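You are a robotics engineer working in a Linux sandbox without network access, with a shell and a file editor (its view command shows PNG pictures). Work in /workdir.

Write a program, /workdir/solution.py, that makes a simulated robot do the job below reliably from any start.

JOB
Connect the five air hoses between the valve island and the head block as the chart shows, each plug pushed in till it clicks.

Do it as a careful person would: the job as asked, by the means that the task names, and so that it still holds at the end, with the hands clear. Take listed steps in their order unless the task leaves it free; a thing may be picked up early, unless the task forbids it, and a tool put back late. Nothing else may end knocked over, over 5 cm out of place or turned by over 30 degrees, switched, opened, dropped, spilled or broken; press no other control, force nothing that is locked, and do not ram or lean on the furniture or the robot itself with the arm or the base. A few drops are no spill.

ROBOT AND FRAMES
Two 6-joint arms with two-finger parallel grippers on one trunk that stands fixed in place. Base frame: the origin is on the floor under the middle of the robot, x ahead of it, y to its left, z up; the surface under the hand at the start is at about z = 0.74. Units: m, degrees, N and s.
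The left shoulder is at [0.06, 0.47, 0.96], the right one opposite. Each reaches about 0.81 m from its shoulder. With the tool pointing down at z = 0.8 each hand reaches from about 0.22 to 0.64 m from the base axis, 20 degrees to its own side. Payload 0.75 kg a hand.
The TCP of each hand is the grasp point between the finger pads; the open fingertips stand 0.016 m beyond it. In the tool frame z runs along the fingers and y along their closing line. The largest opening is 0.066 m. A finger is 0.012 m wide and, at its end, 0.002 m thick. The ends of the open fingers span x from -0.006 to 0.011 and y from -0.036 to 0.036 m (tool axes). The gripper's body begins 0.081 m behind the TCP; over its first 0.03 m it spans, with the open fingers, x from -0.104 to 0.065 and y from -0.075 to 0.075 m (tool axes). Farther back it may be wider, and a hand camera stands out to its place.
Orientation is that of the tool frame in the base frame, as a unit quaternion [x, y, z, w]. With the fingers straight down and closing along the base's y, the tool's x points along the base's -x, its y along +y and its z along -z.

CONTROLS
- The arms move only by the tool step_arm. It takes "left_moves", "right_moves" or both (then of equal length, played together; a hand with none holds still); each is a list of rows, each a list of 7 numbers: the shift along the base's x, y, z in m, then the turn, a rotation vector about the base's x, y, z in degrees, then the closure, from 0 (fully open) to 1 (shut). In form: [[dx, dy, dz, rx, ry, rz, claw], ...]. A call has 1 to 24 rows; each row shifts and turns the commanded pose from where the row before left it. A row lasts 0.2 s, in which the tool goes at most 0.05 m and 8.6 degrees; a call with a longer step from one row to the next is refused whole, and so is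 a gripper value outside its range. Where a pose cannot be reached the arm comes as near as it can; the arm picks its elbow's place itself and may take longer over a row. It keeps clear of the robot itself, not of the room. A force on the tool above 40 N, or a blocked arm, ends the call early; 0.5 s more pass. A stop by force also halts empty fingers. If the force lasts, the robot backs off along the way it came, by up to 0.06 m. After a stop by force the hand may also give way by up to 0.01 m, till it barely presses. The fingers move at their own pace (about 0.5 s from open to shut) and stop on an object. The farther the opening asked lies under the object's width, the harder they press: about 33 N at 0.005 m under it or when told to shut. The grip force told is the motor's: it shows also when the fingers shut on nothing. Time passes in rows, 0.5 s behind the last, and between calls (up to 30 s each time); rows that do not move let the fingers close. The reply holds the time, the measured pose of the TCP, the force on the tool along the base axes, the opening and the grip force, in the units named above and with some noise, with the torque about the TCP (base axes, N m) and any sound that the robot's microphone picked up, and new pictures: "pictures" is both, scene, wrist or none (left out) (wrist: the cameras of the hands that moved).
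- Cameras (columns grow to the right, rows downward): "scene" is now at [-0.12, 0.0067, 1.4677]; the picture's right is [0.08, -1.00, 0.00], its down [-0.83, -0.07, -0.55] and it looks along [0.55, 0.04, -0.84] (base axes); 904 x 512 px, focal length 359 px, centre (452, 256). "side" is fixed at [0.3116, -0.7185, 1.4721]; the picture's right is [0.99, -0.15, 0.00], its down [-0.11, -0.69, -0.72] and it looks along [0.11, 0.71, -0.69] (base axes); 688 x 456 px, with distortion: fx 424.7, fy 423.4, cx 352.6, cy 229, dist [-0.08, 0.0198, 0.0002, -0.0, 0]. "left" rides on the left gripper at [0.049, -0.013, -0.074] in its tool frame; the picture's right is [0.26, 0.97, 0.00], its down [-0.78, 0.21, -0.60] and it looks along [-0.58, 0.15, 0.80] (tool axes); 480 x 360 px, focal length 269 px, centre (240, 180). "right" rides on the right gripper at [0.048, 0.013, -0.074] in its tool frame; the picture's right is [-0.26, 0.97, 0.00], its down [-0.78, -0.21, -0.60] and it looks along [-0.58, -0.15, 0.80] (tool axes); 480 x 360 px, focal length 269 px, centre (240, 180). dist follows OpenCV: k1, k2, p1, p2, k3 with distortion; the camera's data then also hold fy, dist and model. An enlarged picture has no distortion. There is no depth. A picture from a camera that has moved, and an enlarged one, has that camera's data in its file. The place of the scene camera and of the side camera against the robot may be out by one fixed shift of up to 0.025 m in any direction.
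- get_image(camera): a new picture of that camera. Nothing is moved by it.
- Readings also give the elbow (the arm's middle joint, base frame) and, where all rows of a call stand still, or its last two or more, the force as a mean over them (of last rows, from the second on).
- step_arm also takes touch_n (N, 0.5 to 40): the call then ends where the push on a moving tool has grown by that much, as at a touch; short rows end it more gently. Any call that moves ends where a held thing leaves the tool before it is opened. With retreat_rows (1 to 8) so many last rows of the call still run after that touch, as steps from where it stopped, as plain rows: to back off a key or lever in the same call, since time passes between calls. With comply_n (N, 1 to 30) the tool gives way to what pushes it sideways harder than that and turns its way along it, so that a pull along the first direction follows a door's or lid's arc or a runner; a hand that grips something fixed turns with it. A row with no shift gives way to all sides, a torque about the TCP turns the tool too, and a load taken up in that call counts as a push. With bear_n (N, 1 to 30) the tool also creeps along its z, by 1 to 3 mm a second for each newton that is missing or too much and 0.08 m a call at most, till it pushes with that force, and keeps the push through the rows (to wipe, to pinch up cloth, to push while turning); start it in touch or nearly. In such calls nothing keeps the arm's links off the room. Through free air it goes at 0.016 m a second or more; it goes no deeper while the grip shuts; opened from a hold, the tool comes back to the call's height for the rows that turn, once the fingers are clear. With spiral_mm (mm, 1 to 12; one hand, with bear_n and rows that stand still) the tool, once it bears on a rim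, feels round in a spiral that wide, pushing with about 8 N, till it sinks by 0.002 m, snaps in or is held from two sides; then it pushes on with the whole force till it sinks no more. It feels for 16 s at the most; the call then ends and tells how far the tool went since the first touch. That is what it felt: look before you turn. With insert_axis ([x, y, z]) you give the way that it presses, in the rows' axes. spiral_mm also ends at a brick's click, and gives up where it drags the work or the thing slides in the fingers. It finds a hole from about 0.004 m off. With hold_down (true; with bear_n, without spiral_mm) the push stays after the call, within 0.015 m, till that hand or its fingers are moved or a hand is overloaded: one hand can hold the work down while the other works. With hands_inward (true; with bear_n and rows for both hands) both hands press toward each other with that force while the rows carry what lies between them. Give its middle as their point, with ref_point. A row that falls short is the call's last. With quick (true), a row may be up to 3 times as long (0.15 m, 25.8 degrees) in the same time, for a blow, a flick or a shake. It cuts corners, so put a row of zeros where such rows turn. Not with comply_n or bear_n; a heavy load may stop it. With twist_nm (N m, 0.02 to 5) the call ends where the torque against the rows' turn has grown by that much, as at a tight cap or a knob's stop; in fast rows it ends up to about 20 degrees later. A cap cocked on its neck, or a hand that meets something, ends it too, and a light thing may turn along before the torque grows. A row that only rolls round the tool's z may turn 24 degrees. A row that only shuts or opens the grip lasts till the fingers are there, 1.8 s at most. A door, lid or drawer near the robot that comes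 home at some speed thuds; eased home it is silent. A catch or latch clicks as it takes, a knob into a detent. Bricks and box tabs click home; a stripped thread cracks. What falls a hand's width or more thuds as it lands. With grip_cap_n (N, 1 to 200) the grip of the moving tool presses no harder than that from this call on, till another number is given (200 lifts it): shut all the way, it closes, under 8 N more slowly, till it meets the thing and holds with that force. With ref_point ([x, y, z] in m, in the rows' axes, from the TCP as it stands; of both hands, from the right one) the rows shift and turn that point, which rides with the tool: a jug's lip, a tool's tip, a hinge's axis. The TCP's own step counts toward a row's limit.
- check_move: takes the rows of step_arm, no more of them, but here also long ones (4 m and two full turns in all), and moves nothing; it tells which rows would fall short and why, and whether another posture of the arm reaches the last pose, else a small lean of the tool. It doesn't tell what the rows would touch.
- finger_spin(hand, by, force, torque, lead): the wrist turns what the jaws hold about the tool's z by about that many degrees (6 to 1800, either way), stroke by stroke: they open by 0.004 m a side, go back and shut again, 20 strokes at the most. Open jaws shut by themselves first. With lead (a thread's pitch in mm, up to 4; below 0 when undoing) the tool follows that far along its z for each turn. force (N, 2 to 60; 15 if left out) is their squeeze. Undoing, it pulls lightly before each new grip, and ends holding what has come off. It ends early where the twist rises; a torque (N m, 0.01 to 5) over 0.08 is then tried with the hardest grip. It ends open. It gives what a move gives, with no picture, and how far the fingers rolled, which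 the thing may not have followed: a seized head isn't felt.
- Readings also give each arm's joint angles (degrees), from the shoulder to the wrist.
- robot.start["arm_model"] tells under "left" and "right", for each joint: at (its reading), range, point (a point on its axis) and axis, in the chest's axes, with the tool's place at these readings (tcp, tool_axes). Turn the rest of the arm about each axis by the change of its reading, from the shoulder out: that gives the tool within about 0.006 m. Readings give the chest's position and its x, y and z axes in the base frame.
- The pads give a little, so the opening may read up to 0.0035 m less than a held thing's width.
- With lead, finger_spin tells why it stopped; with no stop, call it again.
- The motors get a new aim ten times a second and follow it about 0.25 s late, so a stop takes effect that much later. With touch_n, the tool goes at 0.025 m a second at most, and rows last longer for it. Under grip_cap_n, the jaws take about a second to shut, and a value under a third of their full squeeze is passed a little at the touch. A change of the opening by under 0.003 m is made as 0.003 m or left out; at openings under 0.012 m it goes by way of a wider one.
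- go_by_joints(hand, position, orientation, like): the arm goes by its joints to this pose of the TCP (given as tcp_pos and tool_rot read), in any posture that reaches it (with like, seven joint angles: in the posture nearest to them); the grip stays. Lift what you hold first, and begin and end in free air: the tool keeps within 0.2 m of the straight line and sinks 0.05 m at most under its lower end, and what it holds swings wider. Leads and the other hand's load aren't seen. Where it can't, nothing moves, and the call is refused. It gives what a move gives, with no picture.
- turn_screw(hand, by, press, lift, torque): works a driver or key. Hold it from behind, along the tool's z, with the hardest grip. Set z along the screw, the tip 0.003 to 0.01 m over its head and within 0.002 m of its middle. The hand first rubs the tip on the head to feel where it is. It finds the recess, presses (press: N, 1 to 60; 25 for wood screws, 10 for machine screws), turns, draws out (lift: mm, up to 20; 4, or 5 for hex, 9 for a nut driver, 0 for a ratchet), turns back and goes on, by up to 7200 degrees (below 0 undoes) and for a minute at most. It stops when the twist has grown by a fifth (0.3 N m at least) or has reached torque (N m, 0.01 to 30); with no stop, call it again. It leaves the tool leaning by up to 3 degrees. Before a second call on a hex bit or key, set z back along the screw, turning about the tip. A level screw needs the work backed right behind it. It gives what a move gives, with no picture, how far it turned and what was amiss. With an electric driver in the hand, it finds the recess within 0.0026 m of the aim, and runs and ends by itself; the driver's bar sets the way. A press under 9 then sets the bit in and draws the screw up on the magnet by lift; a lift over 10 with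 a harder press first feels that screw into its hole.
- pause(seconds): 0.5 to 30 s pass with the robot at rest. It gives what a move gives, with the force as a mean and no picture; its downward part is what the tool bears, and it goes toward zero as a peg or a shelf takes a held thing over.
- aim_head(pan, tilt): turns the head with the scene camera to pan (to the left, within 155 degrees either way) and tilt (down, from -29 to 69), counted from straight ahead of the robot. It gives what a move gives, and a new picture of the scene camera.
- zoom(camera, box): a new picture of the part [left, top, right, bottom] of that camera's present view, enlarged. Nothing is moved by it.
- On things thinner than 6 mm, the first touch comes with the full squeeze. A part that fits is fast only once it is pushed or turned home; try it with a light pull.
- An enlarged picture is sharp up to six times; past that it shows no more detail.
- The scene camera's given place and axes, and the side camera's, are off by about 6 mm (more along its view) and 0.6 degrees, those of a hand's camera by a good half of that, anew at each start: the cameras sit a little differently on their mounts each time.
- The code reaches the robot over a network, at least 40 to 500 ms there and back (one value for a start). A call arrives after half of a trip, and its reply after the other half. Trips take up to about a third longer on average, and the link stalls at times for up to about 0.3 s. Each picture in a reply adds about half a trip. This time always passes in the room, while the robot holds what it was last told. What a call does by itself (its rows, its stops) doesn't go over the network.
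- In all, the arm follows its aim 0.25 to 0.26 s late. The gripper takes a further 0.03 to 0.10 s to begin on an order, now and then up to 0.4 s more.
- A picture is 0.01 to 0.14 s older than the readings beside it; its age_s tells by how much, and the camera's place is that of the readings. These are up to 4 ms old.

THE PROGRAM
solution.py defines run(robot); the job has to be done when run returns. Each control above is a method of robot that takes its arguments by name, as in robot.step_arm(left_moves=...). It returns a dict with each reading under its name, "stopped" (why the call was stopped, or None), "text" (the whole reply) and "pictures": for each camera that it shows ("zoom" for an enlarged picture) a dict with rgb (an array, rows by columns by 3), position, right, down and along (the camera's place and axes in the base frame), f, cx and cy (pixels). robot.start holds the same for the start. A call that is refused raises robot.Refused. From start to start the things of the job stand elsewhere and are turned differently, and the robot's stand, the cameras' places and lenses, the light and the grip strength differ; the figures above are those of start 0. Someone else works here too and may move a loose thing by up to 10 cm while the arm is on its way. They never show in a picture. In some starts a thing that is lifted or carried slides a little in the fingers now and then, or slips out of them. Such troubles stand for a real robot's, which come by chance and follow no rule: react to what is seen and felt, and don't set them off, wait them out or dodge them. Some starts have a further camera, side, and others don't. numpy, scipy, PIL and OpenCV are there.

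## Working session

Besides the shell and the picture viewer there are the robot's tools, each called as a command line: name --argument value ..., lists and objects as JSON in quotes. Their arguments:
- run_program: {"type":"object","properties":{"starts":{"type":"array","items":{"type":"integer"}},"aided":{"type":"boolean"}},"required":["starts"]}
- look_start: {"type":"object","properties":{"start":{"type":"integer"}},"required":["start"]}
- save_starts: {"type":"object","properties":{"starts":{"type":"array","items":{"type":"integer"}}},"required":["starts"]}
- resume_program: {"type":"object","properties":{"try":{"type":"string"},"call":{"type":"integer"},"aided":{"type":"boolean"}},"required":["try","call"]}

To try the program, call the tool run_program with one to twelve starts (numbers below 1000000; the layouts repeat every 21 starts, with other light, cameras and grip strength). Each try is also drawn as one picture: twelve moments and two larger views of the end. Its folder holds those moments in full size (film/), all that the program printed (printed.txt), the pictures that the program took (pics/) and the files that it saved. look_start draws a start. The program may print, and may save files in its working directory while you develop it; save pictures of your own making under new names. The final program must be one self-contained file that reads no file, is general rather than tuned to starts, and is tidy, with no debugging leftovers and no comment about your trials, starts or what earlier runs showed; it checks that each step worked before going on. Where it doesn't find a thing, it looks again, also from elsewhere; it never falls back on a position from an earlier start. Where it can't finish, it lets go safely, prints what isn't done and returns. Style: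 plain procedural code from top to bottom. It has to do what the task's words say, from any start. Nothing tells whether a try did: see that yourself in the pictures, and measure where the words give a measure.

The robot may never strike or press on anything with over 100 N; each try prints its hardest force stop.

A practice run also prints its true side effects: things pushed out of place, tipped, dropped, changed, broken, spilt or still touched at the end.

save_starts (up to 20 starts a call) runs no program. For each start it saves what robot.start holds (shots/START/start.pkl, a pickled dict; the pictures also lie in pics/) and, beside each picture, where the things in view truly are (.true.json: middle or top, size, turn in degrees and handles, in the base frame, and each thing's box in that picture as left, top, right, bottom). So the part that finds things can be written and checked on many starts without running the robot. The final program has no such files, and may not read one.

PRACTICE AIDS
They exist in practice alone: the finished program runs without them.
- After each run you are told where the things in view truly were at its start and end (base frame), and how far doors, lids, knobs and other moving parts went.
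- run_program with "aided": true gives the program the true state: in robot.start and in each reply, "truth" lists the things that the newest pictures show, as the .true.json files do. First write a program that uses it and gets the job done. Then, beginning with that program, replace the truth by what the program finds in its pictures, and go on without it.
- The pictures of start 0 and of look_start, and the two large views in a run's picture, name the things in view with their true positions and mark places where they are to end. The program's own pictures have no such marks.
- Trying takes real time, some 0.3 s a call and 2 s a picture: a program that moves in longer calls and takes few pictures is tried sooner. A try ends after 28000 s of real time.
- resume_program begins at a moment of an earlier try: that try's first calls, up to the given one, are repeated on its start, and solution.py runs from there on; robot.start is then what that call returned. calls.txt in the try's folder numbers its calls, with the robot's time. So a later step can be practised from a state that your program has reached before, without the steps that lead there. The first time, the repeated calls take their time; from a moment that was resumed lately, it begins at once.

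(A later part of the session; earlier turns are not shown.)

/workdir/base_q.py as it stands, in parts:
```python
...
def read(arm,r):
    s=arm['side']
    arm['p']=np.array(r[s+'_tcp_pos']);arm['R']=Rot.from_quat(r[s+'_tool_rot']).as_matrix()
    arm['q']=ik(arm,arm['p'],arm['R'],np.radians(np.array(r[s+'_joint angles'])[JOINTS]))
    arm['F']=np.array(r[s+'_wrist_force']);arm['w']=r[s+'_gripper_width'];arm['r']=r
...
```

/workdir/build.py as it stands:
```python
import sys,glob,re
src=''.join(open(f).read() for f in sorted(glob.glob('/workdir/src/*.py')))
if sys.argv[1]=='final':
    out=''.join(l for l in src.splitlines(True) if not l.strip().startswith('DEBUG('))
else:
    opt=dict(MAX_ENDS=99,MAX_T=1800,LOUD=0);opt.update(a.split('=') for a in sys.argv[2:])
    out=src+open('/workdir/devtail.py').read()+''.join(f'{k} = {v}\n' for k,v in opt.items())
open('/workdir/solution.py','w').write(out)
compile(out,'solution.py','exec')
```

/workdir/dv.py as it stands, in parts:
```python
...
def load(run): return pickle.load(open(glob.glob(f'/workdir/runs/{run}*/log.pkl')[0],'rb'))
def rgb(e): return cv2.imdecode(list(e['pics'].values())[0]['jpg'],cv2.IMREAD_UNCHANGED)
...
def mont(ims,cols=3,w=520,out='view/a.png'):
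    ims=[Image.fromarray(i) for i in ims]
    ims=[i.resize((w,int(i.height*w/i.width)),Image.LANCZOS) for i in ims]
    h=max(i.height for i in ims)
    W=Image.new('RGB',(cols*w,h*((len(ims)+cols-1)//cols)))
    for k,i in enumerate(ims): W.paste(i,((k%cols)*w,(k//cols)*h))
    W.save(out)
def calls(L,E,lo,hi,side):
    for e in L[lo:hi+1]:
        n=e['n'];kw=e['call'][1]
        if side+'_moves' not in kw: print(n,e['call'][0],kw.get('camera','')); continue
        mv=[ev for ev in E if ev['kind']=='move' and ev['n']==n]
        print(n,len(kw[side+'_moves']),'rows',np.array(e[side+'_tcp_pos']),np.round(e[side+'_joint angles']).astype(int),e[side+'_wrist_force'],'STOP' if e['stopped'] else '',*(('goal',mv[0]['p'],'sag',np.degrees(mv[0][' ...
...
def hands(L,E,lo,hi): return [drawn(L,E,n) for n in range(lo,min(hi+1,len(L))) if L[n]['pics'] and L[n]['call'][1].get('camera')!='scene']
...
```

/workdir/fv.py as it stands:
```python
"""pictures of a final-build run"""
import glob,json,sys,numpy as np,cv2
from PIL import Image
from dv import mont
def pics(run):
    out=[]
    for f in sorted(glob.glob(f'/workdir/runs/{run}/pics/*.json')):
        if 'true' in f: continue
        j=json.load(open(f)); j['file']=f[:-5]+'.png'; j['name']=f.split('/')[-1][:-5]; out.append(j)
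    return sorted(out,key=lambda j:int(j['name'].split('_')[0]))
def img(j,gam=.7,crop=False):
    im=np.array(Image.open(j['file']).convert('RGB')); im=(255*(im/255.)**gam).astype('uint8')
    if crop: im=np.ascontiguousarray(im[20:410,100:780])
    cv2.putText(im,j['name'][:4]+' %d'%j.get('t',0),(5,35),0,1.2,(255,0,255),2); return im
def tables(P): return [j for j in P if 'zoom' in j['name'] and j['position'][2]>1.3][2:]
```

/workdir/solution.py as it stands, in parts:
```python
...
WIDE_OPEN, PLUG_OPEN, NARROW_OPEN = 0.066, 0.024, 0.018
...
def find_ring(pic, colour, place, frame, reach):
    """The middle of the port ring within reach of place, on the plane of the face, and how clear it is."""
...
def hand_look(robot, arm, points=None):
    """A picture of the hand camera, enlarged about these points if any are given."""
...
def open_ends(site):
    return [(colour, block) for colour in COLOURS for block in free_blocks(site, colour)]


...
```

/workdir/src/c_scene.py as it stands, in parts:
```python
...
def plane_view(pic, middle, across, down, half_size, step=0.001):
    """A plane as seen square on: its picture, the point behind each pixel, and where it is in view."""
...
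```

View /workdir/view/a.png

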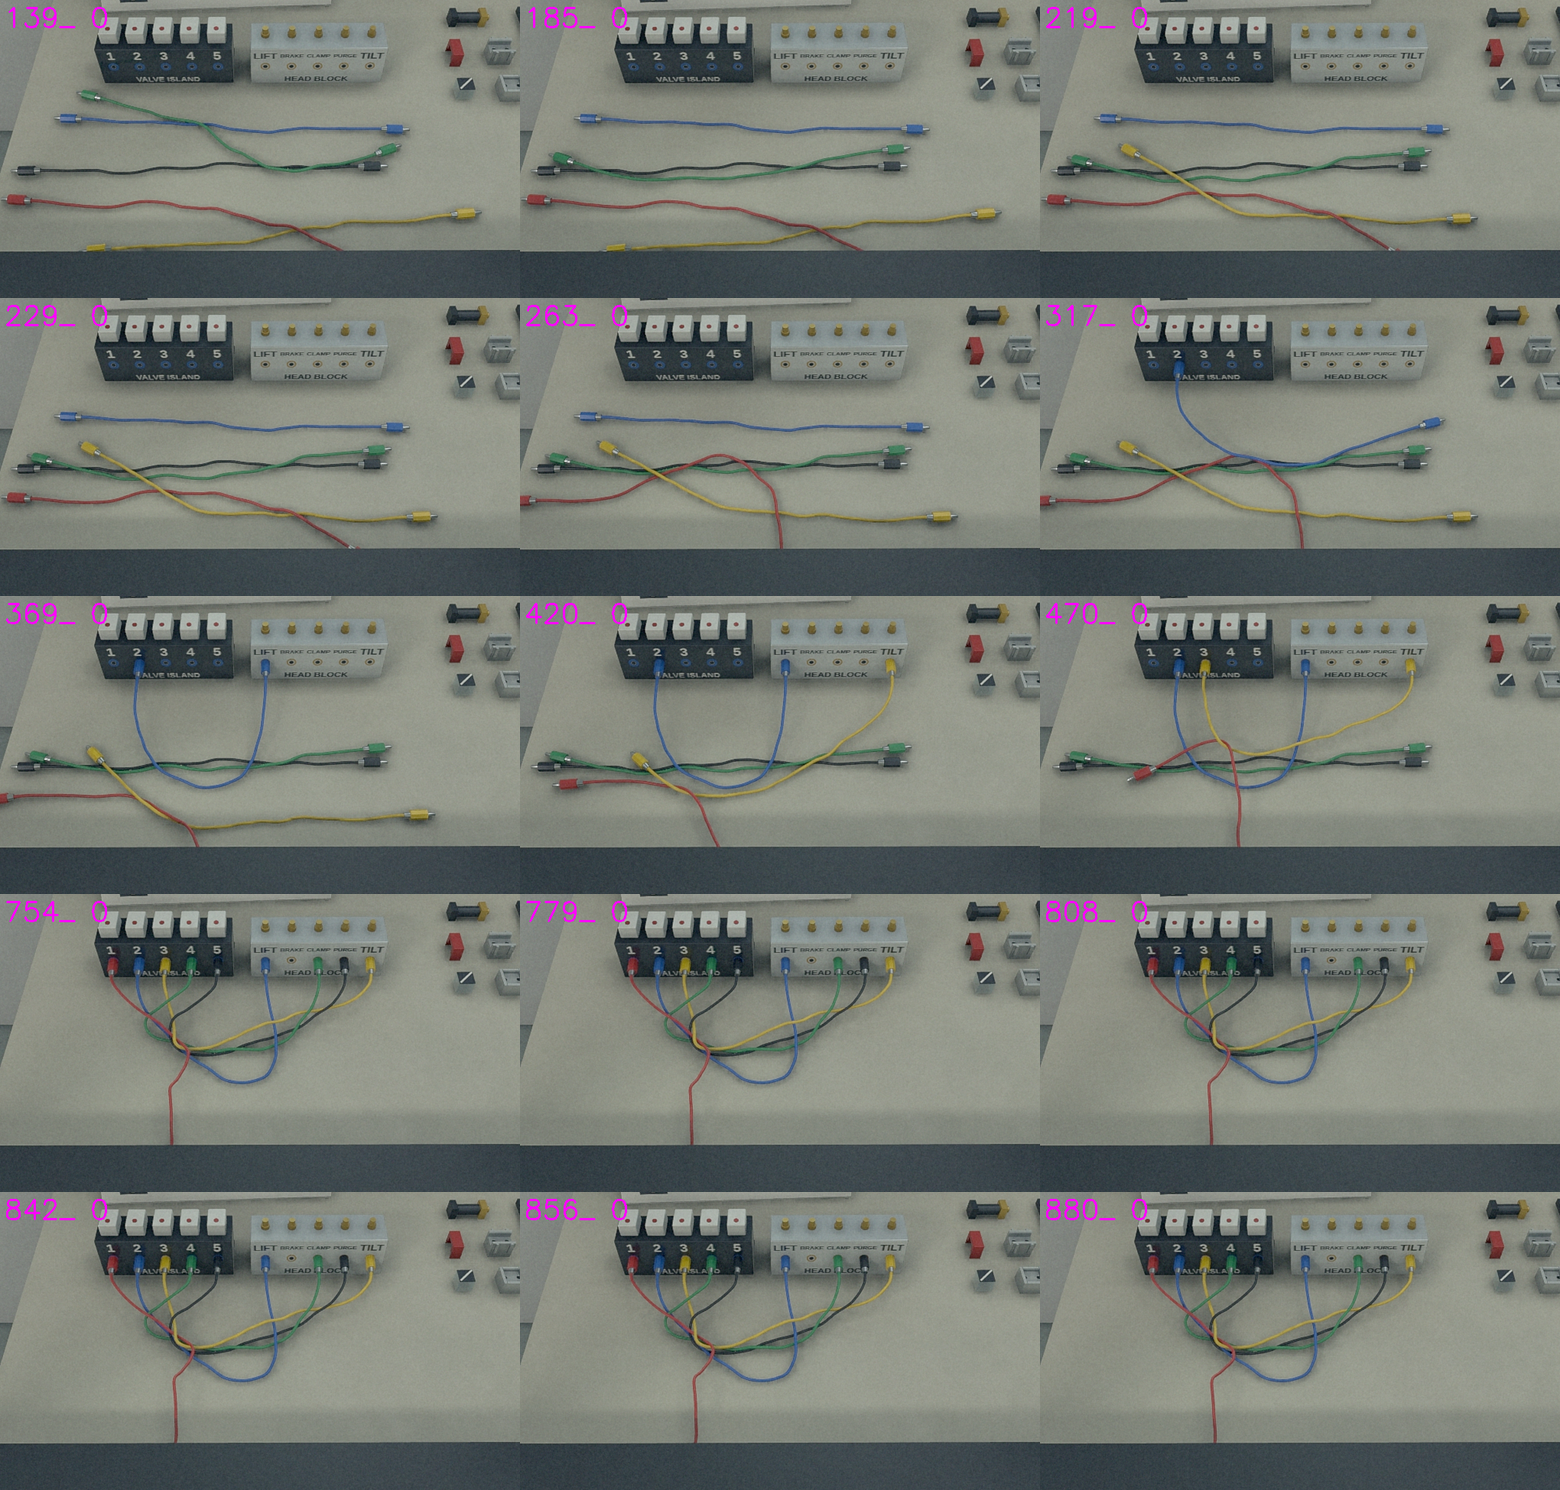

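```bash
cd /workdir; python3 - <<'E'
from fv import *
P=pics('022_start122')
n=lambda j:int(j['name'].split('_')[0])
A=[j for j in P if 219<n(j)<263 and 'zoom' not in j['name']]
B=[j for j in P if 880<n(j)<937 and 'zoom' not in j['name']]
for j in A+B: print(j['name'],j['position'],j['along'])
mont([img(j) for j in A[:5]+B[:6]+B[-1:]],4,390)
E
```

```text
221_right [0.257, -0.2261, 0.9841] [0.2431, -0.1761, -0.9539]
223_right [0.2634, -0.3673, 0.9934] [0.2393, -0.1384, -0.961]
225_right [0.2603, -0.0676, 0.9751] [0.2414, -0.1744, -0.9546]
231_right [0.2576, -0.2303, 0.9851] [0.2461, -0.1675, -0.9547]
233_right [0.264, -0.3656, 0.9931] [0.2376, -0.1476, -0.9601]
236_right [0.2606, -0.0673, 0.9767] [0.2393, -0.1679, -0.9564]
241_right [0.2461, -0.157, 0.8807] [0.2063, 0.561, -0.8017]
882_right [0.26, -0.2299, 0.9859] [0.2476, -0.1649, -0.9547]
884_right [0.2614, -0.3657, 0.9945] [0.2337, -0.1428, -0.9617]
886_right [0.266, -0.0662, 0.9762] [0.2355, -0.167, -0.9574]
889_right [0.3837, -0.3191, 0.9798] [0.4237, -0.1575, -0.892]
891_right [0.3834, -0.1042, 0.9788] [0.4321, -0.1664, -0.8864]
896_left [0.2234, 0.0898, 0.8804] [0.5556, 0.2234, -0.8009]
910_right [0.2621, -0.2318, 0.9855] [0.2422, -0.1672, -0.9557]
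912_right [0.261, -0.3652, 0.9938] [0.2374, -0.1426, -0.9609]
914_right [0.2644, -0.0671, 0.9757] [0.2375, -0.1692, -0.9565]
917_right [0.3838, -0.3204, 0.9803] [0.424, -0.1571, -0.892]
919_right [0.3866, -0.1061, 0.9785] [0.4338, -0.156, -0.8874]
925_left [0.2261, 0.0918, 0.8796] [0.5573, 0.2189, -0.8009]
```

View /workdir/view/a.png

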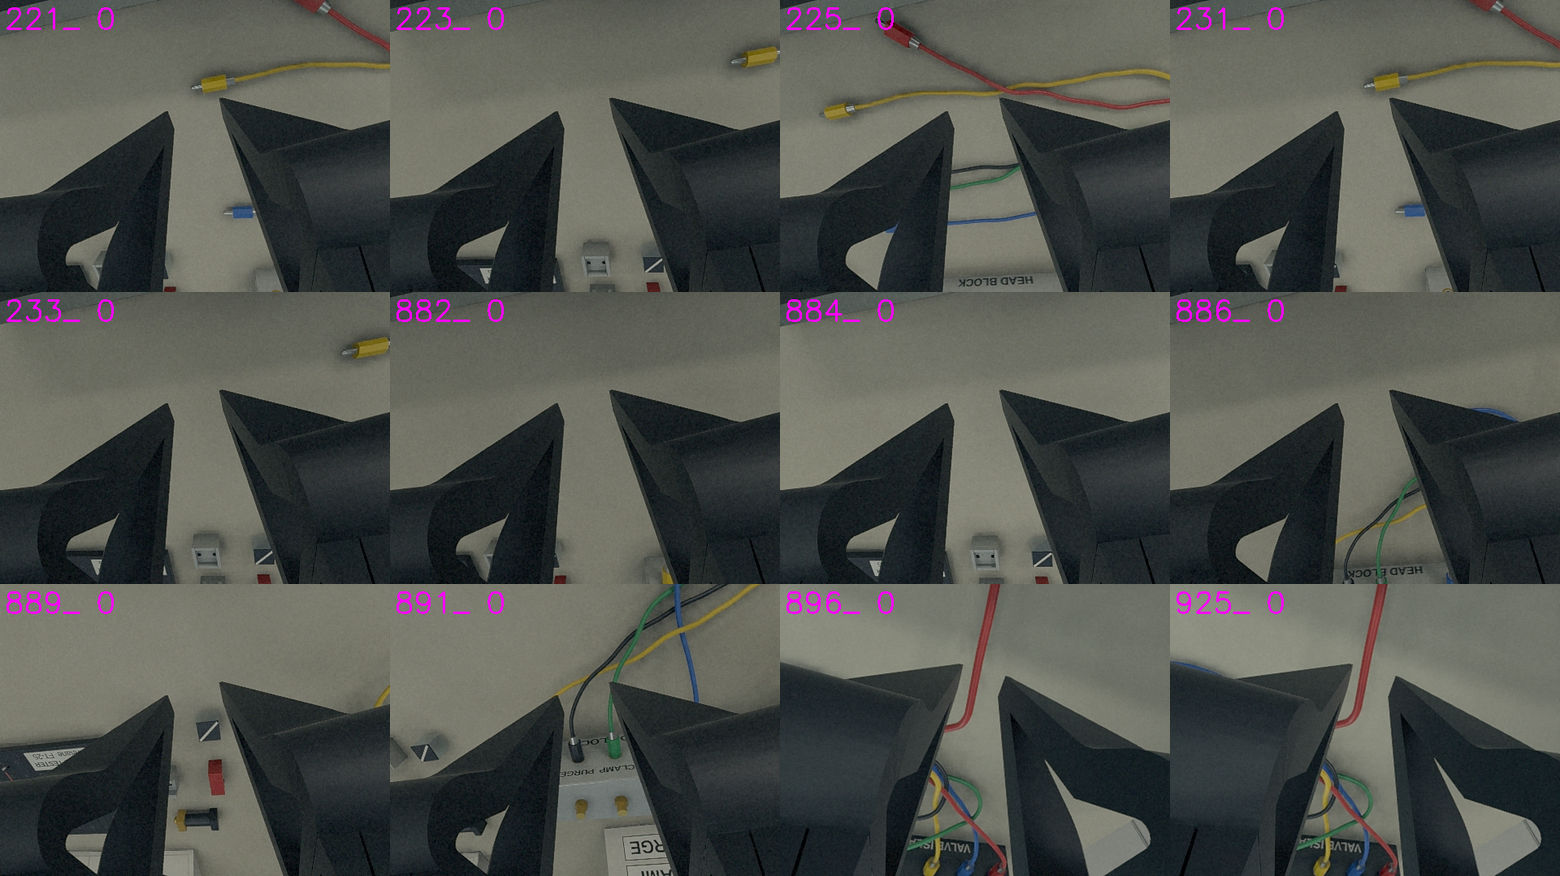

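```bash
cd /workdir; cat >> fv.py <<'E'
import dv
def aspic(j):
    return {**{k:np.array(j[k]) for k in ('position','right','down','along')},**{k:j[k] for k in ('f','cx','cy')},'rgb':np.array(Image.open(j['file']).convert('RGB'))}
def planview(pic,name='',mid=(0.36,0.05,0.743),half=(0.42,0.24)):
    im,pts,ok=dv.plane_view(pic,np.array(mid),-dv.Y,-dv.X,half)
    im=np.ascontiguousarray((255*(im*ok[...,None]/255.)**.7).astype('uint8'))
    for x in np.arange(0.1,0.6,0.1):
        r=int((mid[0]+half[1]-x)*1000); cv2.line(im,(0,r),(20,r),(255,255,0),1); cv2.putText(im,'%.1f'%x,(22,r+5),0,.6,(255,255,0),1)
    for y in np.arange(-0.4,0.5,0.1):
        c=int((mid[1]+half[0]-y)*1000); cv2.line(im,(c,im.shape[0]-15),(c,im.shape[0]),(255,255,0),1); cv2.putText(im,'%.1f'%y,(c-15,im.shape[0]-20),0,.6,(255,255,0),1)
    cv2.putText(im,name,(70,30),0,1,(255,0,255),2); return im
E
python3 - <<'E'
from fv import *
P={j['name'].split('_')[0]:j for j in pics('022_start122')}
mont([planview(aspic(P[k]),k) for k in ('229','236','263','369')],2,780)
E
sed -n 222,262p runs/022_start122/calls.txt | awk '{printf "%s:%s:%s ", $1,$2,substr($4,1,4)}'; cat resume.py
```

```text
222:387.3:step 223:388.9:step 224:393.0:step 225:393.1:zoom 226:401.8:step 227:401.9:get_ 228:404.1:step 229:404.2:get_ 230:407.4:step 231:407.5:get_ 232:411.8:step 233:413.2:step 234:417.8:step 235:419.0:step 236:419.2:get_ 237:422.1:step 238:422.2:get_ 239:425.0:step 240:425.1:zoom 241:427.6:step 242:429.0:step 243:430.2:step 244:432.1:step 245:432.2:zoom 246:435.0:step 247:438.9:step 248:440.6:step 249:441.8:step 250:441.9:zoom 251:445.5:step 252:445.6:zoom 253:448.6:step 254:448.7:zoom 255:451.4:step 256:452.8:step 257:454.2:step 258:455.4:step 259:456.7:step 260:458.1:step 261:459.3:step 262:460.5:step # resume.py run:n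 ... [MAX_T=..]: dev build that goes on from the rounds that begin at about these calls
from dv import *
import base64,subprocess
R={}
for a in [a for a in sys.argv[1:] if ':' in a]:
    run,n=a.split(':');L,E=load(run);T=tables(L) if 'site' not in [ev['kind'] for ev in E[:1]] else [ev['n'] for ev in E if ev['kind']=='site']
    n=min(T,key=lambda m:abs(m-int(n)))
    S=[ev for ev in E if ev['kind']=='site' and ev['n']<=n];site=S[-1]['site']
    if S[-1]['n']!=n:
        for l in open(glob.glob(f'runs/{run}*/trace.txt')[0]):
            w=l.split()
            if len(w)>4 and w[2]=='DONE' and int(w[0])<=n: site['hoses'][w[3]][w[4]].update(clicked=True,connected=True)
        for arm in site['arms'].values():
            read_arm(arm,next(x for x in L[n::-1] if arm['side']+'_gripper_width' in x))
            mv=[ev for ev in E if ev['kind']=='move' and ev['side']==arm['side'] and ev['n']<=n][-1]
            arm.update(sag=mv['sag'],slack=np.zeros(6),aim=inverse(arm,mv['p'],mv['R'],arm['at'])+mv['sag'],opening=PLUG_OPEN);arm['camera']['rgb']=None
        m=tables(L)[0];pic={**L[m]['pics']['zoom'],'rgb':rgb(L[m])};pic['position']=pic['position']+site['scene_shift']
        for B in site['blocks'].values(): B['bare_ring']=np.median([find_ring(pic,p['colour'],p['place'],B['frame'],.01)[1] for p in B['ports']])
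    site['failures']=[];site['plan']=None
    n=next(x['n'] for x in L[n::-1] if 't' in x);R[L[n]['t']]=base64.b64encode(pickle.dumps(site)).decode()
    print(run,'call',n,'t',L[n]['t'],open_ends(site))
subprocess.run(['python3','build.py','dev']+[a for a in sys.argv[1:] if '=' in a])
open('solution.py','a').write('RESUME = %r\n'%R)
```

View /workdir/view/a.png

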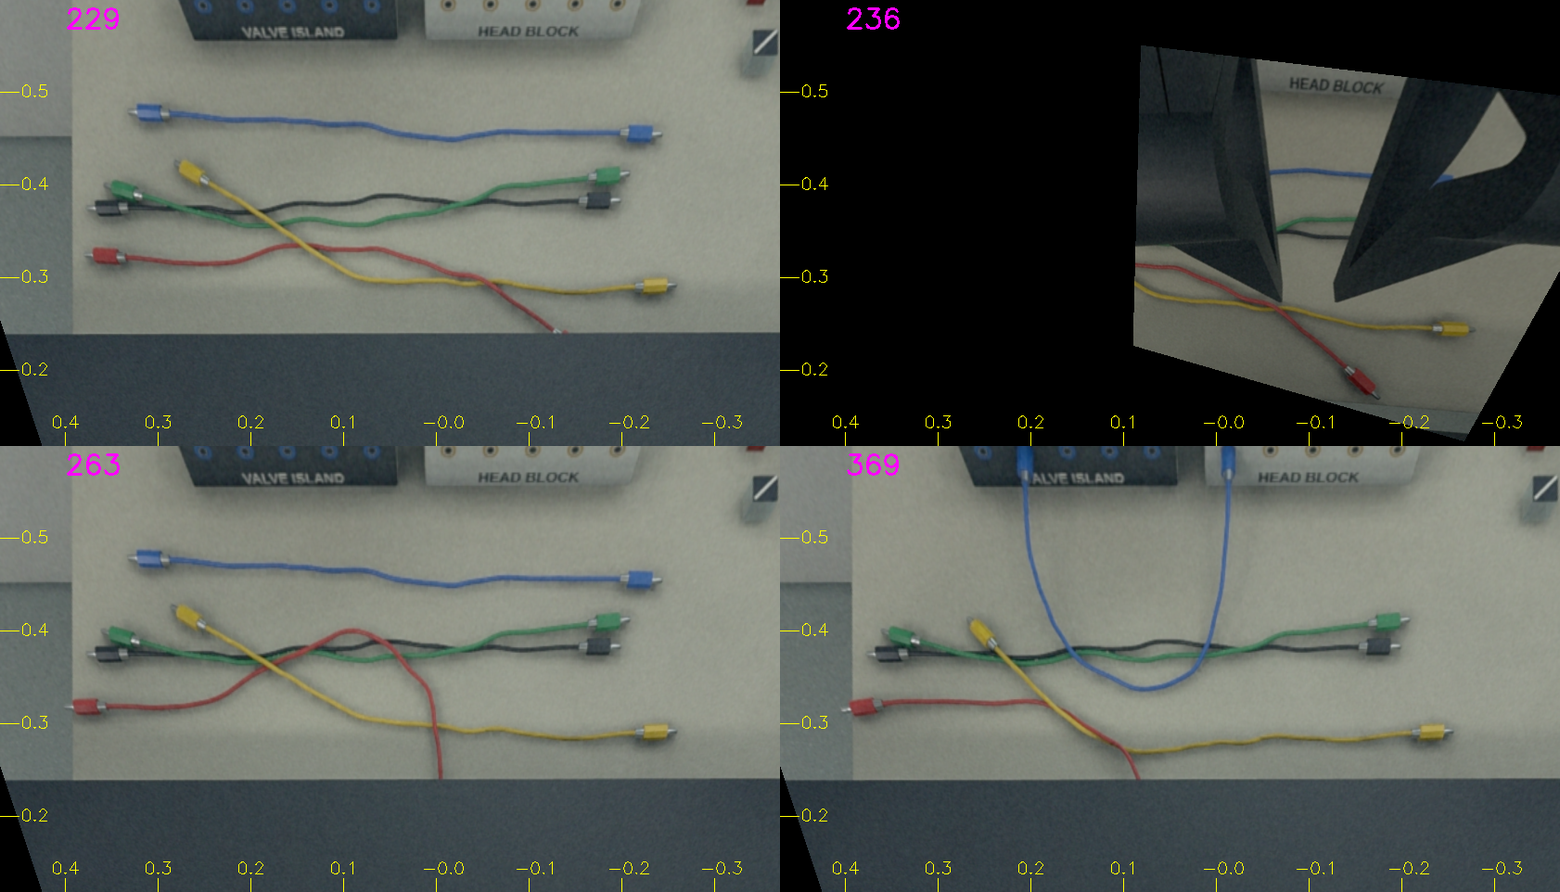

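```bash
cd /workdir; python3 - <<'E'
from fv import *
P=pics('022_start133'); T=tables(P); print([j['name'][:-5] for j in T])
mont([img(j,crop=True) for j in T],5,312)
E
python3 build.py dev MAX_T=95
```

```text
['058', '087', '137', '191', '235', '278', '308', '330', '379', '415', '457', '499', '540', '555', '605', '619', '636', '657', '672', '706', '717', '738', '755', '774', '815', '835', '864', '904', '915', '946', '966', '1000', '1041']
```

View /workdir/view/a.png

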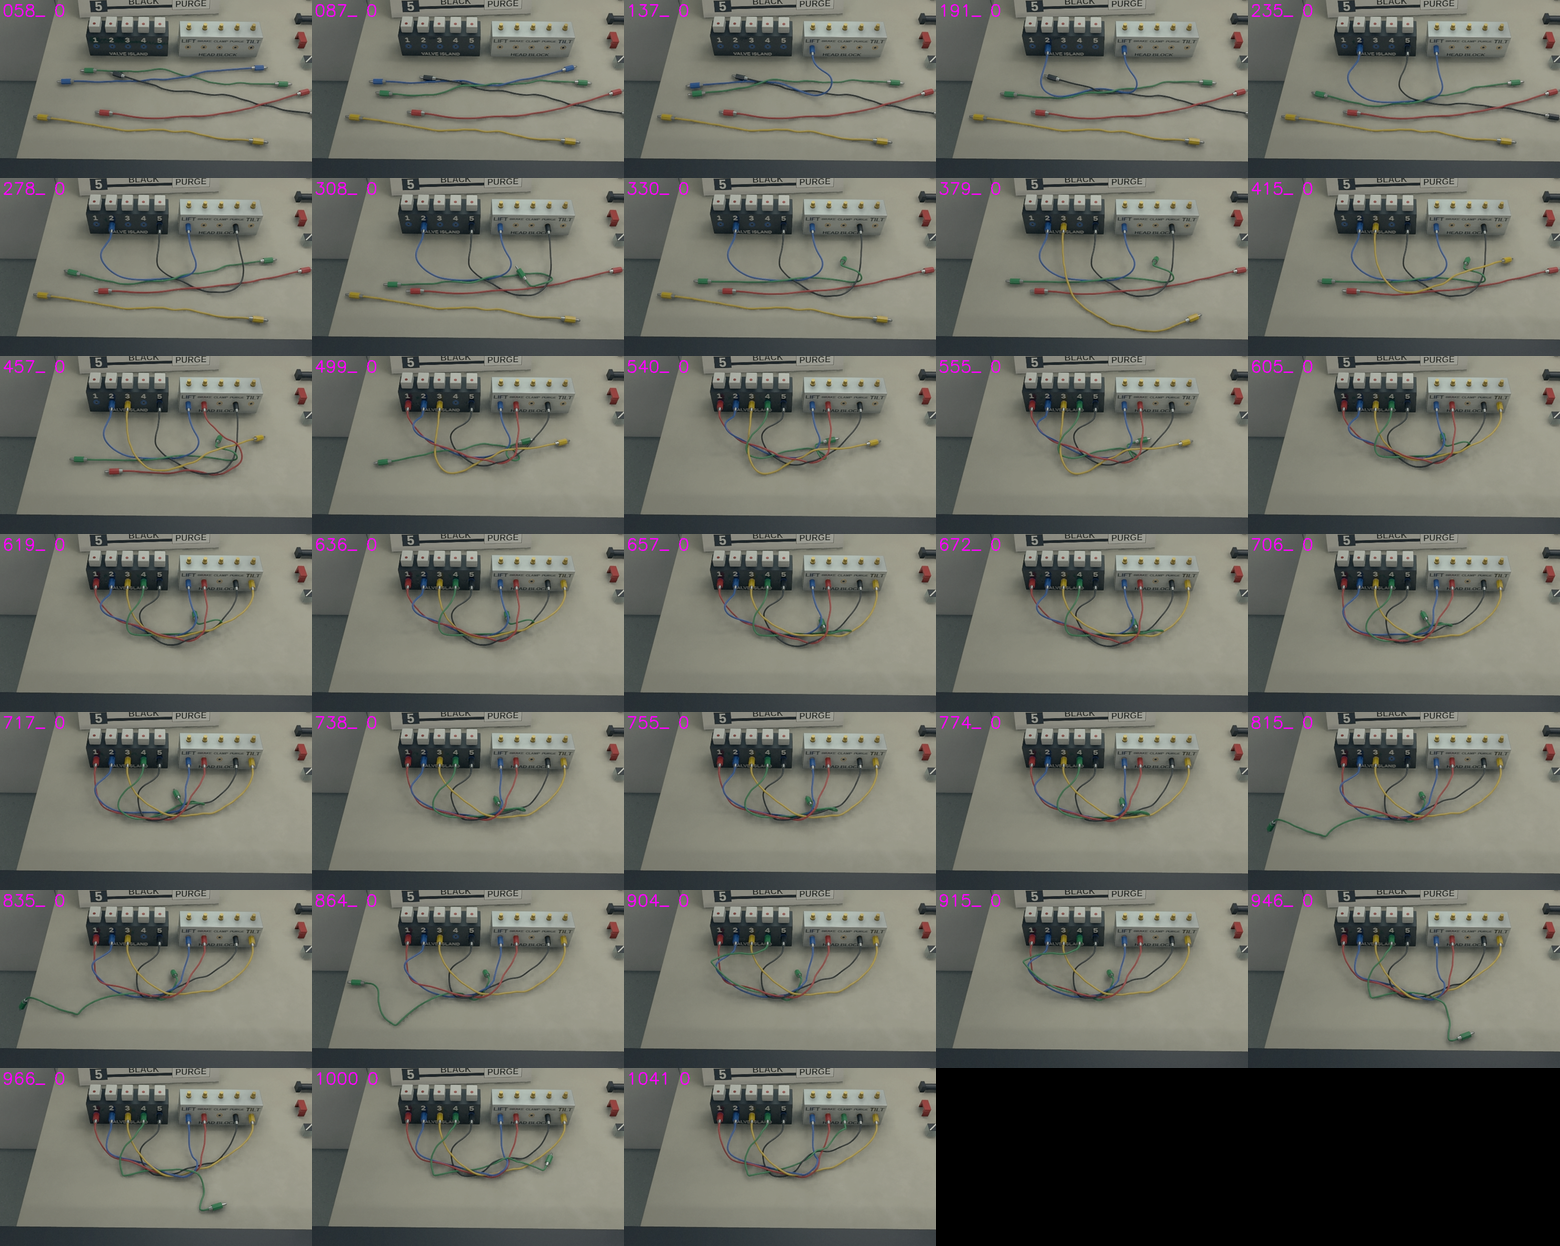

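run_program --starts '[122]' --aided true

```text
start 122: the program ran to its end; ended at 98 s after 71 calls; force stops 0; side effects: none; picture: runs/023_start122/film.png
truly, at the start (base frame, m): red hose middle [0.276, 0.086, 0.744]; red plug middle [0.301, 0.34, 0.747], turned -4.0 degrees; red plug middle [0.197, -0.154, 0.747], turned -32.0 degrees; blue hose middle [0.437, 0.038, 0.743]; blue plug middle [0.451, 0.294, 0.747], turned -3.0 degrees; blue plug middle [0.427, -0.219, 0.747], turned -3.0 degrees; yellow hose middle [0.249, -0.042, 0.743]; yellow plug middle [0.221, 0.214, 0.747], turned 6.0 degrees; yellow plug middle [0.276, -0.297, 0.747], turned 5.0 degrees; green hose middle [0.493, 0.061, 0.743]; green plug middle [0.503, 0.318, 0.747], turned -2.0 degrees; green plug middle [0.483, -0.196, 0.747], turned -2.0 degrees; black hose middle [0.357, 0.081, 0.743]; black plug middle [0.351, 0.338, 0.747], turned 1.0 degrees; black plug middle [0.359, -0.176, 0.747], turned 1.0 degrees; splitter cube middle [0.505, -0.34, 0.752], turned -90.0 degrees
truly, at the end (base frame, m): red hose middle [0.276, 0.086, 0.744]; red plug middle [0.301, 0.34, 0.747], turned -4.0 degrees; red plug middle [0.197, -0.154, 0.747], turned -32.0 degrees; blue hose middle [0.437, 0.038, 0.743]; blue plug middle [0.451, 0.294, 0.747], turned -3.0 degrees; blue plug middle [0.427, -0.219, 0.747], turned -3.0 degrees; yellow hose middle [0.249, -0.042, 0.743]; yellow plug middle [0.221, 0.214, 0.747], turned 6.0 degrees; yellow plug middle [0.276, -0.297, 0.747], turned 5.0 degrees; green hose middle [0.493, 0.061, 0.743]; green plug middle [0.503, 0.318, 0.747], turned -2.0 degrees; green plug middle [0.483, -0.196, 0.747], turned -2.0 degrees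; black hose middle [0.357, 0.081, 0.743]; black plug middle [0.351, 0.338, 0.747], turned 1.0 degrees; black plug middle [0.359, -0.176, 0.747], turned 1.0 degrees; cube seat middle [0.505, -0.415, 0.753], turned -90.0 degrees
quit
ends 0 t 98.2 real 149 cpu 21
```

```bash
cd /workdir; cat > resume2.py <<'E'
# resume2.py devrun:finalrun:call:connected(e.g. rv,bv,bh) ... : go on from a moment of a final-build run with the site of a dev run
from dv import *
import base64,subprocess
R={}
C={'r':'red','b':'blue','y':'yellow','g':'green','k':'black'}
for a in [a for a in sys.argv[1:] if ':' in a]:
    dev,fin,n,conn=a.split(':');L,E=load(dev)
    site=[ev for ev in E if ev['kind']=='site'][0]['site']
    m=tables(L)[0];pic={**L[m]['pics']['zoom'],'rgb':rgb(L[m])};pic['position']=pic['position']+site['scene_shift']
    for B in site['blocks'].values(): B['bare_ring']=np.median([find_ring(pic,p['colour'],p['place'],B['frame'],.01)[1] for p in B['ports']])
    for c in filter(None,conn.split(',')): site['hoses'][C[c[0]]]['valve' if c[1]=='v' else 'head'].update(connected=True,tries=1)
    for arm in site['arms'].values(): arm['opening']=PLUG_OPEN
    lines=open(f'runs/{fin}/calls.txt').read().split('\n')
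    l=next(l.split() for l in lines if l.split() and l.split()[0]==n); print(fin,l,open_ends(site))
    R[float(l[1])]=base64.b64encode(pickle.dumps(site)).decode()
subprocess.run(['python3','build.py','dev']+[a for a in sys.argv[1:] if '=' in a])
open('solution.py','a').write('RESUME = %r\n'%R+'''
real_press_again = press_again
def press_again(robot, arm, port): return real_press_again(robot, arm, port) if "grip" in port else 0.0
''')
E
python3 - <<'E'
from fv import *
for run in ('022_start122','022_start133'):
    Z=[l.split() for l in open(f'runs/{run}/calls.txt') if 'zoom' in l]
    P=[j for j in pics(run) if 'zoom' in j['name']]
    print(len(Z),len(P),[(j['name'][:-5],int(z[0])-1,z[1]) for j,z in zip(P,Z) if j['position'][2]>1.3][2:28])
E
```

```text
114 114 [('058', 48, '59.2'), ('114', 92, '142.7'), ('139', 113, '187.5'), ('185', 154, '256.9'), ('219', 184, '314.9'), ('229', 193, '337.5'), ('263', 224, '393.1'), ('317', 275, '479.3'), ('369', 324, '563.4'), ('420', 372, '645.8'), ('470', 420, '719.7'), ('520', 468, '802.8'), ('570', 516, '885.8'), ('619', 564, '969.0'), ('669', 612, '1046.0'), ('718', 660, '1125.2'), ('754', 695, '1183.8'), ('779', 719, '1228.4'), ('808', 747, '1277.6'), ('842', 780, '1333.5'), ('856', 794, '1364.4'), ('880', 817, '1404.0'), ('908', 845, '1452.7'), ('937', 873, '1501.0'), ('965', 901, '1549.5'), ('994', 929, '1597.4')]
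118 118 [('058', 48, '60.4'), ('087', 70, '103.7'), ('137', 112, '173.1'), ('191', 159, '256.1'), ('235', 199, '326.8'), ('278', 239, '396.2'), ('308', 266, '448.8'), ('330', 287, '492.0'), ('379', 333, '572.0'), ('415', 367, '632.2'), ('457', 407, '696.8'), ('499', 447, '767.2'), ('540', 487, '834.1'), ('555', 501, '869.5'), ('605', 549, '949.8'), ('619', 563, '979.8'), ('636', 579, '1012.1'), ('657', 600, '1050.7'), ('672', 614, '1080.4'), ('706', 647, '1135.6'), ('717', 658, '1160.8'), ('738', 678, '1196.1'), ('755', 694, '1235.6'), ('774', 713, '1269.4'), ('815', 753, '1331.3'), ('835', 772, '1374.7')]
```

```bash
cd /workdir; python3 resume2.py 023_start122:022_start122:845:rv,bv,bh,yv,yh,gv,gh,kv,kh MAX_T=150
```

```text
022_start122 ['845', '1452.5', 's', 'step_arm'] [('red', 'head')]
```

resume_program --try "022_start122" --call 845 --aided true

```text
start 122: the program ran to its end; ended at 1603 s after 82 calls; force stops 0; side effects: ah red is still touched; picture: runs/024_start122/film.png
truly, at the start (base frame, m): red hose middle [0.276, 0.086, 0.744]; red plug middle [0.301, 0.34, 0.747], turned -4.0 degrees; red plug middle [0.197, -0.154, 0.747], turned -32.0 degrees; blue hose middle [0.437, 0.038, 0.743]; blue plug middle [0.451, 0.294, 0.747], turned -3.0 degrees; blue plug middle [0.427, -0.219, 0.747], turned -3.0 degrees; yellow hose middle [0.249, -0.042, 0.743]; yellow plug middle [0.221, 0.214, 0.747], turned 6.0 degrees; yellow plug middle [0.276, -0.297, 0.747], turned 5.0 degrees; green hose middle [0.493, 0.061, 0.743]; green plug middle [0.503, 0.318, 0.747], turned -2.0 degrees; green plug middle [0.483, -0.196, 0.747], turned -2.0 degrees; black hose middle [0.357, 0.081, 0.743]; black plug middle [0.351,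 0.338, 0.747], turned 1.0 degrees; black plug middle [0.359, -0.176, 0.747], turned 1.0 degrees; splitter cube middle [0.505, -0.34, 0.752], turned -90.0 degrees
truly, at the end (base frame, m): red hose middle [0.318, 0.128, 0.754]; red plug middle [0.52, 0.225, 0.78], turned -87.0 degrees; red plug middle [0.143, 0.104, 0.644], turned 88.0 degrees; blue hose middle [0.399, 0.056, 0.756]; blue plug middle [0.52, 0.184, 0.78], turned -88.0 degrees; blue plug middle [0.52, -0.018, 0.78], turned 92.0 degrees; yellow hose middle [0.427, 0.002, 0.764]; yellow plug middle [0.52, 0.142, 0.78], turned -89.0 degrees; yellow plug middle [0.52, -0.185, 0.78], turned 89.0 degrees; green hose middle [0.419, 0.039, 0.758]; green plug middle [0.52, 0.1, 0.78], turned -91.0 degrees; green plug middle [0.52, -0.102, 0.78], turned 90.0 degrees; black hose middle [0.421, 0.01, 0.76]; black plug middle [0.52, 0.058, 0.78], turned -91.0 degrees; black plug middle [0.52, -0.144, 0.78], turned 90.0 degrees; cube seat middle [0.505, -0.415, 0.753], turned -90.0 degrees
quit
ends 0 t 1603.2 real 235 cpu 31
```

```bash
cd /workdir; cut -c1-200 runs/024_start122/trace.txt | head -30; python3 - <<'E'
from dv import *
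L,E=load('024_start122')
n0=[int(l.split()[0]) for l in open('runs/024_start122/trace.txt') if 'DRAG' in l][0]
calls(L,E,n0,n0+17,'left')
print([ (e['n'],e.get('left_gripper_width')) for e in L[n0:n0+18]])
S=[ev for ev in E if ev['kind']=='site'][0]['site']; print({k:a['table'] for k,a in S['arms'].items()})
E
```

```text
   4 1460.9    truth red [0.52, 0.225, 0.78] yaw -87.0 tilt 90 blue [0.52, 0.184, 0.78] yaw -88.0 tilt 90 blue [0.52, -0.018, 0.78] yaw 92.0 tilt 90
   6 1463.6    truth red [0.52, 0.225, 0.78] yaw -87.0 tilt 90 blue [0.52, 0.184, 0.78] yaw -88.0 tilt 90 blue [0.52, -0.018, 0.78] yaw 92.0 tilt 90
   8 1467.2    truth red [0.52, 0.225, 0.78] yaw -87.0 tilt 90 blue [0.52, 0.184, 0.78] yaw -88.0 tilt 90 blue [0.52, -0.018, 0.78] yaw 92.0 tilt 90
  11 1473.9    truth red [0.52, 0.225, 0.78] yaw -87.0 tilt 90 blue [0.52, 0.184, 0.78] yaw -88.0 tilt 90 blue [0.52, -0.018, 0.78] yaw 92.0 tilt 90
  13 1477.3    truth red [0.52, 0.225, 0.78] yaw -87.0 tilt 90 blue [0.52, 0.184, 0.78] yaw -88.0 tilt 90 blue [0.52, -0.018, 0.78] yaw 92.0 tilt 90
  14 1481.5 ends
  14 1481.5 DRAG red [0.252 0.105 0.747] ('left', array([0.284, 0.109, 0.747]))
  18 1488.1    truth red [0.52, 0.225, 0.78] yaw -87.0 tilt 90 blue [0.52, 0.184, 0.78] yaw -88.0 tilt 90 blue [0.52, -0.018, 0.78] yaw 92.0 tilt 90
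  26 1499.2  closed 0.0 0.7586
  32 1512.9    truth red [0.52, 0.225, 0.78] yaw -87.0 tilt 90 blue [0.52, 0.184, 0.78] yaw -88.0 tilt 90 blue [0.52, -0.018, 0.78] yaw 92.0 tilt 90
  34 1515.9    truth red [0.52, 0.225, 0.78] yaw -87.0 tilt 90 blue [0.52, 0.184, 0.78] yaw -88.0 tilt 90 blue [0.52, -0.018, 0.78] yaw 92.0 tilt 90
  36 1519.8    truth red [0.52, 0.225, 0.78] yaw -87.0 tilt 90 blue [0.52, 0.184, 0.78] yaw -88.0 tilt 90 blue [0.52, -0.018, 0.78] yaw 92.0 tilt 90
  39 1526.4    truth red [0.52, 0.225, 0.78] yaw -87.0 tilt 90 blue [0.52, 0.184, 0.78] yaw -88.0 tilt 90 blue [0.52, -0.018, 0.78] yaw 92.0 tilt 90
  41 1529.5    truth red [0.52, 0.225, 0.78] yaw -87.0 tilt 90 blue [0.52, 0.184, 0.78] yaw -88.0 tilt 90 blue [0.52, -0.018, 0.78] yaw 92.0 tilt 90
  42 1533.8 ends
  42 1533.8 DRAG red [0.252 0.105 0.747] ('left', array([0.268, 0.107, 0.747]))
  46 1540.5    truth red [0.52, 0.225, 0.78] yaw -87.0 tilt 90 blue [0.52, 0.184, 0.78] yaw -88.0 tilt 90 blue [0.52, -0.018, 0.78] yaw 92.0 tilt 90
  54 1551.8  closed 0.0 0.7586
  60 1564.9    truth red [0.52, 0.225, 0.78] yaw -87.0 tilt 90 blue [0.52, 0.184, 0.78] yaw -88.0 tilt 90 blue [0.52, -0.018, 0.78] yaw 92.0 tilt 90
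  62 1568.0    truth red [0.52, 0.225, 0.78] yaw -87.0 tilt 90 blue [0.52, 0.184, 0.78] yaw -88.0 tilt 90 blue [0.52, -0.018, 0.78] yaw 92.0 tilt 90
  64 1571.9    truth red [0.52, 0.225, 0.78] yaw -87.0 tilt 90 blue [0.52, 0.184, 0.78] yaw -88.0 tilt 90 blue [0.52, -0.018, 0.78] yaw 92.0 tilt 90
  67 1578.5    truth red [0.52, 0.225, 0.78] yaw -87.0 tilt 90 blue [0.52, 0.184, 0.78] yaw -88.0 tilt 90 blue [0.52, -0.018, 0.78] yaw 92.0 tilt 90
  69 1581.7    truth red [0.52, 0.225, 0.78] yaw -87.0 tilt 90 blue [0.52, 0.184, 0.78] yaw -88.0 tilt 90 blue [0.52, -0.018, 0.78] yaw 92.0 tilt 90
  70 1586.0 ends
  70 1586.0 DRAG red [0.244 0.104 0.747] ('left', array([0.268, 0.107, 0.747]))
  74 1592.2    truth red [0.52, 0.225, 0.78] yaw -87.0 tilt 90 blue [0.52, 0.184, 0.78] yaw -88.0 tilt 90 blue [0.52, -0.018, 0.78] yaw 92.0 tilt 90
14 step_arm 
15 2 rows [0.332 0.465 1.003] [  0 -15   0 117   2  79   0] [-3.0, -1.0, -0.9] 
16 14 rows [0.283 0.105 0.848] [58 24  0 98  1 59 65] [-1.7, 4.2, 0.8]  goal [0.287 0.109 0.87 ] sag [ 0.7  0.8  0.1 -1.1 -0.9  0.8]
17 4 rows [0.287 0.11  0.806] [ 58  28   0 101   0  50  66] [-0.2, -0.7, 2.3]  goal [0.287 0.109 0.806] sag [ 0.3 -2.2  0.1 -1.8  1.1  1.6]
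18 get_image left
19 6 rows [0.286 0.112 0.768] [ 58  32   0 103   0  44  66] [-0.3, -1.2, 2.9]  goal [0.287 0.112 0.767] sag [ 0.6 -2.2  0.1 -2.2  1.2  2.2]
20 4 rows [0.288 0.112 0.765] [ 58  33   0 102   0  44  66] [-1.9, 3.8, 2.6]  goal [0.287 0.112 0.765] sag [ 0.5 -2.1 -0.  -2.3  1.3  2.1]
21 3 rows [0.288 0.112 0.763] [ 58  34   0 102   0  44  66] [-2.3, 3.8, 2.5]  goal [0.287 0.112 0.764] sag [ 0.5 -2.1 -0.  -2.3  1.3  2.1]
22 3 rows [0.288 0.112 0.761] [ 58  34   0 102   0  44  66] [-1.8, 2.6, 2.3]  goal [0.287 0.112 0.762] sag [ 0.5 -2.1 -0.  -2.3  1.3  2.1]
23 3 rows [0.289 0.111 0.76 ] [ 58  34   0 102   0  44  66] [-1.1, 2.2, 2.3]  goal [0.287 0.112 0.76 ] sag [ 0.5 -2.1 -0.  -2.3  1.3  2.1]
24 3 rows [0.289 0.111 0.759] [ 58  34   0 102   0  43  66] [-1.3, 3.4, 6.1]  goal [0.287 0.112 0.758] sag [ 0.5 -2.1 -0.  -2.3  1.3  2.1]
25 3 rows [0.289 0.111 0.759] [ 58  34   0 102   0  43  66] [-2.0, 4.4, 8.3]  goal [0.287 0.112 0.756] sag [ 0.5 -2.1 -0.  -2.3  1.3  2.1]
26 2 rows [0.289 0.109 0.759] [ 58  34   0 102   0  43  66] [-2.6, 3.2, 6.3] 
27 2 rows [0.289 0.115 0.759] [ 57  34   0 102   0  45  65] [-3.8, 7.6, 15.1] 
28 6 rows [0.289 0.118 0.869] [57 21  0 99 -1 60 65] [-1.2, -0.9, -3.7]  goal [0.289 0.115 0.87 ] sag [ 0.5 -2.1 -0.  -2.3  1.3  2.1]
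29 13 rows [0.324 0.469 1.001] [  1 -16   0 118   0  79   1] [-1.4, -0.6, -4.0]  goal [0.33 0.47 1.  ] sag [ 0.6 -1.7 -0.8 -1.9  2.1  1.9]
30 zoom scene
31 step_arm 
[(14, 0.024), (15, 0.018), (16, 0.018), (17, 0.018), (18, None), (19, 0.018), (20, 0.018), (21, 0.018), (22, 0.018), (23, 0.018), (24, 0.0179), (25, 0.0176), (26, 0.0), (27, 0.0223), (28, 0.024), (29, 0.024), (30, None), (31, 0.024)]
{'valve': np.float64(0.7403157462524798), 'head': np.float64(0.7346182655473534)}
```

```bash
cd /workdir; python3 resume2.py 023_start122:022_start122:845:rv,bv,bh,yv,yh,gv,gh,kv,kh MAX_T=60; cat >> solution.py <<'E'
real_feel_way = feel_way
def feel_way(robot, arm, *a):
    hand_look(robot, arm); real_feel_way(robot, arm, *a); hand_look(robot, arm)
real_set_grip = set_grip
def set_grip(robot, arm, opening):
    real_set_grip(robot, arm, opening)
    if opening == 0: hand_look(robot, arm)
def search_by_hand(*a): pass
E
```

```text
022_start122 ['845', '1452.5', 's', 'step_arm'] [('red', 'head')]
```

resume_program --try "022_start122" --call 845 --aided true

```text
start 122: the program ran to its end; ended at 1517 s after 41 calls; force stops 0; side effects: none; picture: runs/025_start122/film.png
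truly, at the start (base frame, m): red hose middle [0.276, 0.086, 0.744]; red plug middle [0.301, 0.34, 0.747], turned -4.0 degrees; red plug middle [0.197, -0.154, 0.747], turned -32.0 degrees; blue hose middle [0.437, 0.038, 0.743]; blue plug middle [0.451, 0.294, 0.747], turned -3.0 degrees; blue plug middle [0.427, -0.219, 0.747], turned -3.0 degrees; yellow hose middle [0.249, -0.042, 0.743]; yellow plug middle [0.221, 0.214, 0.747], turned 6.0 degrees; yellow plug middle [0.276, -0.297, 0.747], turned 5.0 degrees; green hose middle [0.493, 0.061, 0.743]; green plug middle [0.503, 0.318, 0.747], turned -2.0 degrees; green plug middle [0.483, -0.196, 0.747], turned -2.0 degrees; black hose middle [0.357, 0.081, 0.743]; black plug middle [0.351, 0.338, 0.747], turned 1.0 degrees; black plug middle [0.359, -0.176, 0.747], turned 1.0 degrees; splitter cube middle [0.505, -0.34, 0.752], turned -90.0 degrees
truly, at the end (base frame, m): red hose middle [0.318, 0.128, 0.754]; red plug middle [0.52, 0.225, 0.78], turned -87.0 degrees; blue hose middle [0.399, 0.056, 0.756]; blue plug middle [0.52, 0.184, 0.78], turned -88.0 degrees; blue plug middle [0.52, -0.018, 0.78], turned 92.0 degrees; yellow hose middle [0.427, 0.002, 0.764]; yellow plug middle [0.52, 0.142, 0.78], turned -89.0 degrees; yellow plug middle [0.52, -0.185, 0.78], turned 89.0 degrees; green hose middle [0.419, 0.039, 0.758]; green plug middle [0.52, 0.1, 0.78], turned -91.0 degrees; green plug middle [0.52, -0.102, 0.78], turned 90.0 degrees; black hose middle [0.421, 0.01, 0.76]; black plug middle [0.52, 0.058, 0.78], turned -91.0 degrees; black plug middle [0.52, -0.144, 0.78], turned 90.0 degrees; cube seat middle [0.505, -0.415, 0.753], turned -90.0 degrees; splitter cube middle [0.505, -0.34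, 0.752], turned -90.0 degrees
quit
ends 0 t 1516.9 real 101 cpu 16
```

```bash
cd /workdir; grep -v truth runs/025_start122/trace.txt; python3 - <<'E'
from dv import *
L,E=load('025_start122')
mont(hands(L,E,0,60)[:8],4,390)
E
```

```text
   2 1453.7 ends
   2 1453.7 DRAG red [0.236 0.102 0.747] ('left', array([0.276, 0.108, 0.747]))
  17 1476.0  closed 0.0 0.7587
  21 1482.7 ends
  21 1482.7 DRAG red [0.244 0.104 0.747] ('left', array([0.268, 0.107, 0.747]))
  36 1504.4  closed 0.0 0.7587
  40 1510.9 ends
  40 1510.9 DRAG red [0.227 0.101 0.747] ('left', array([0.267, 0.107, 0.747]))
```

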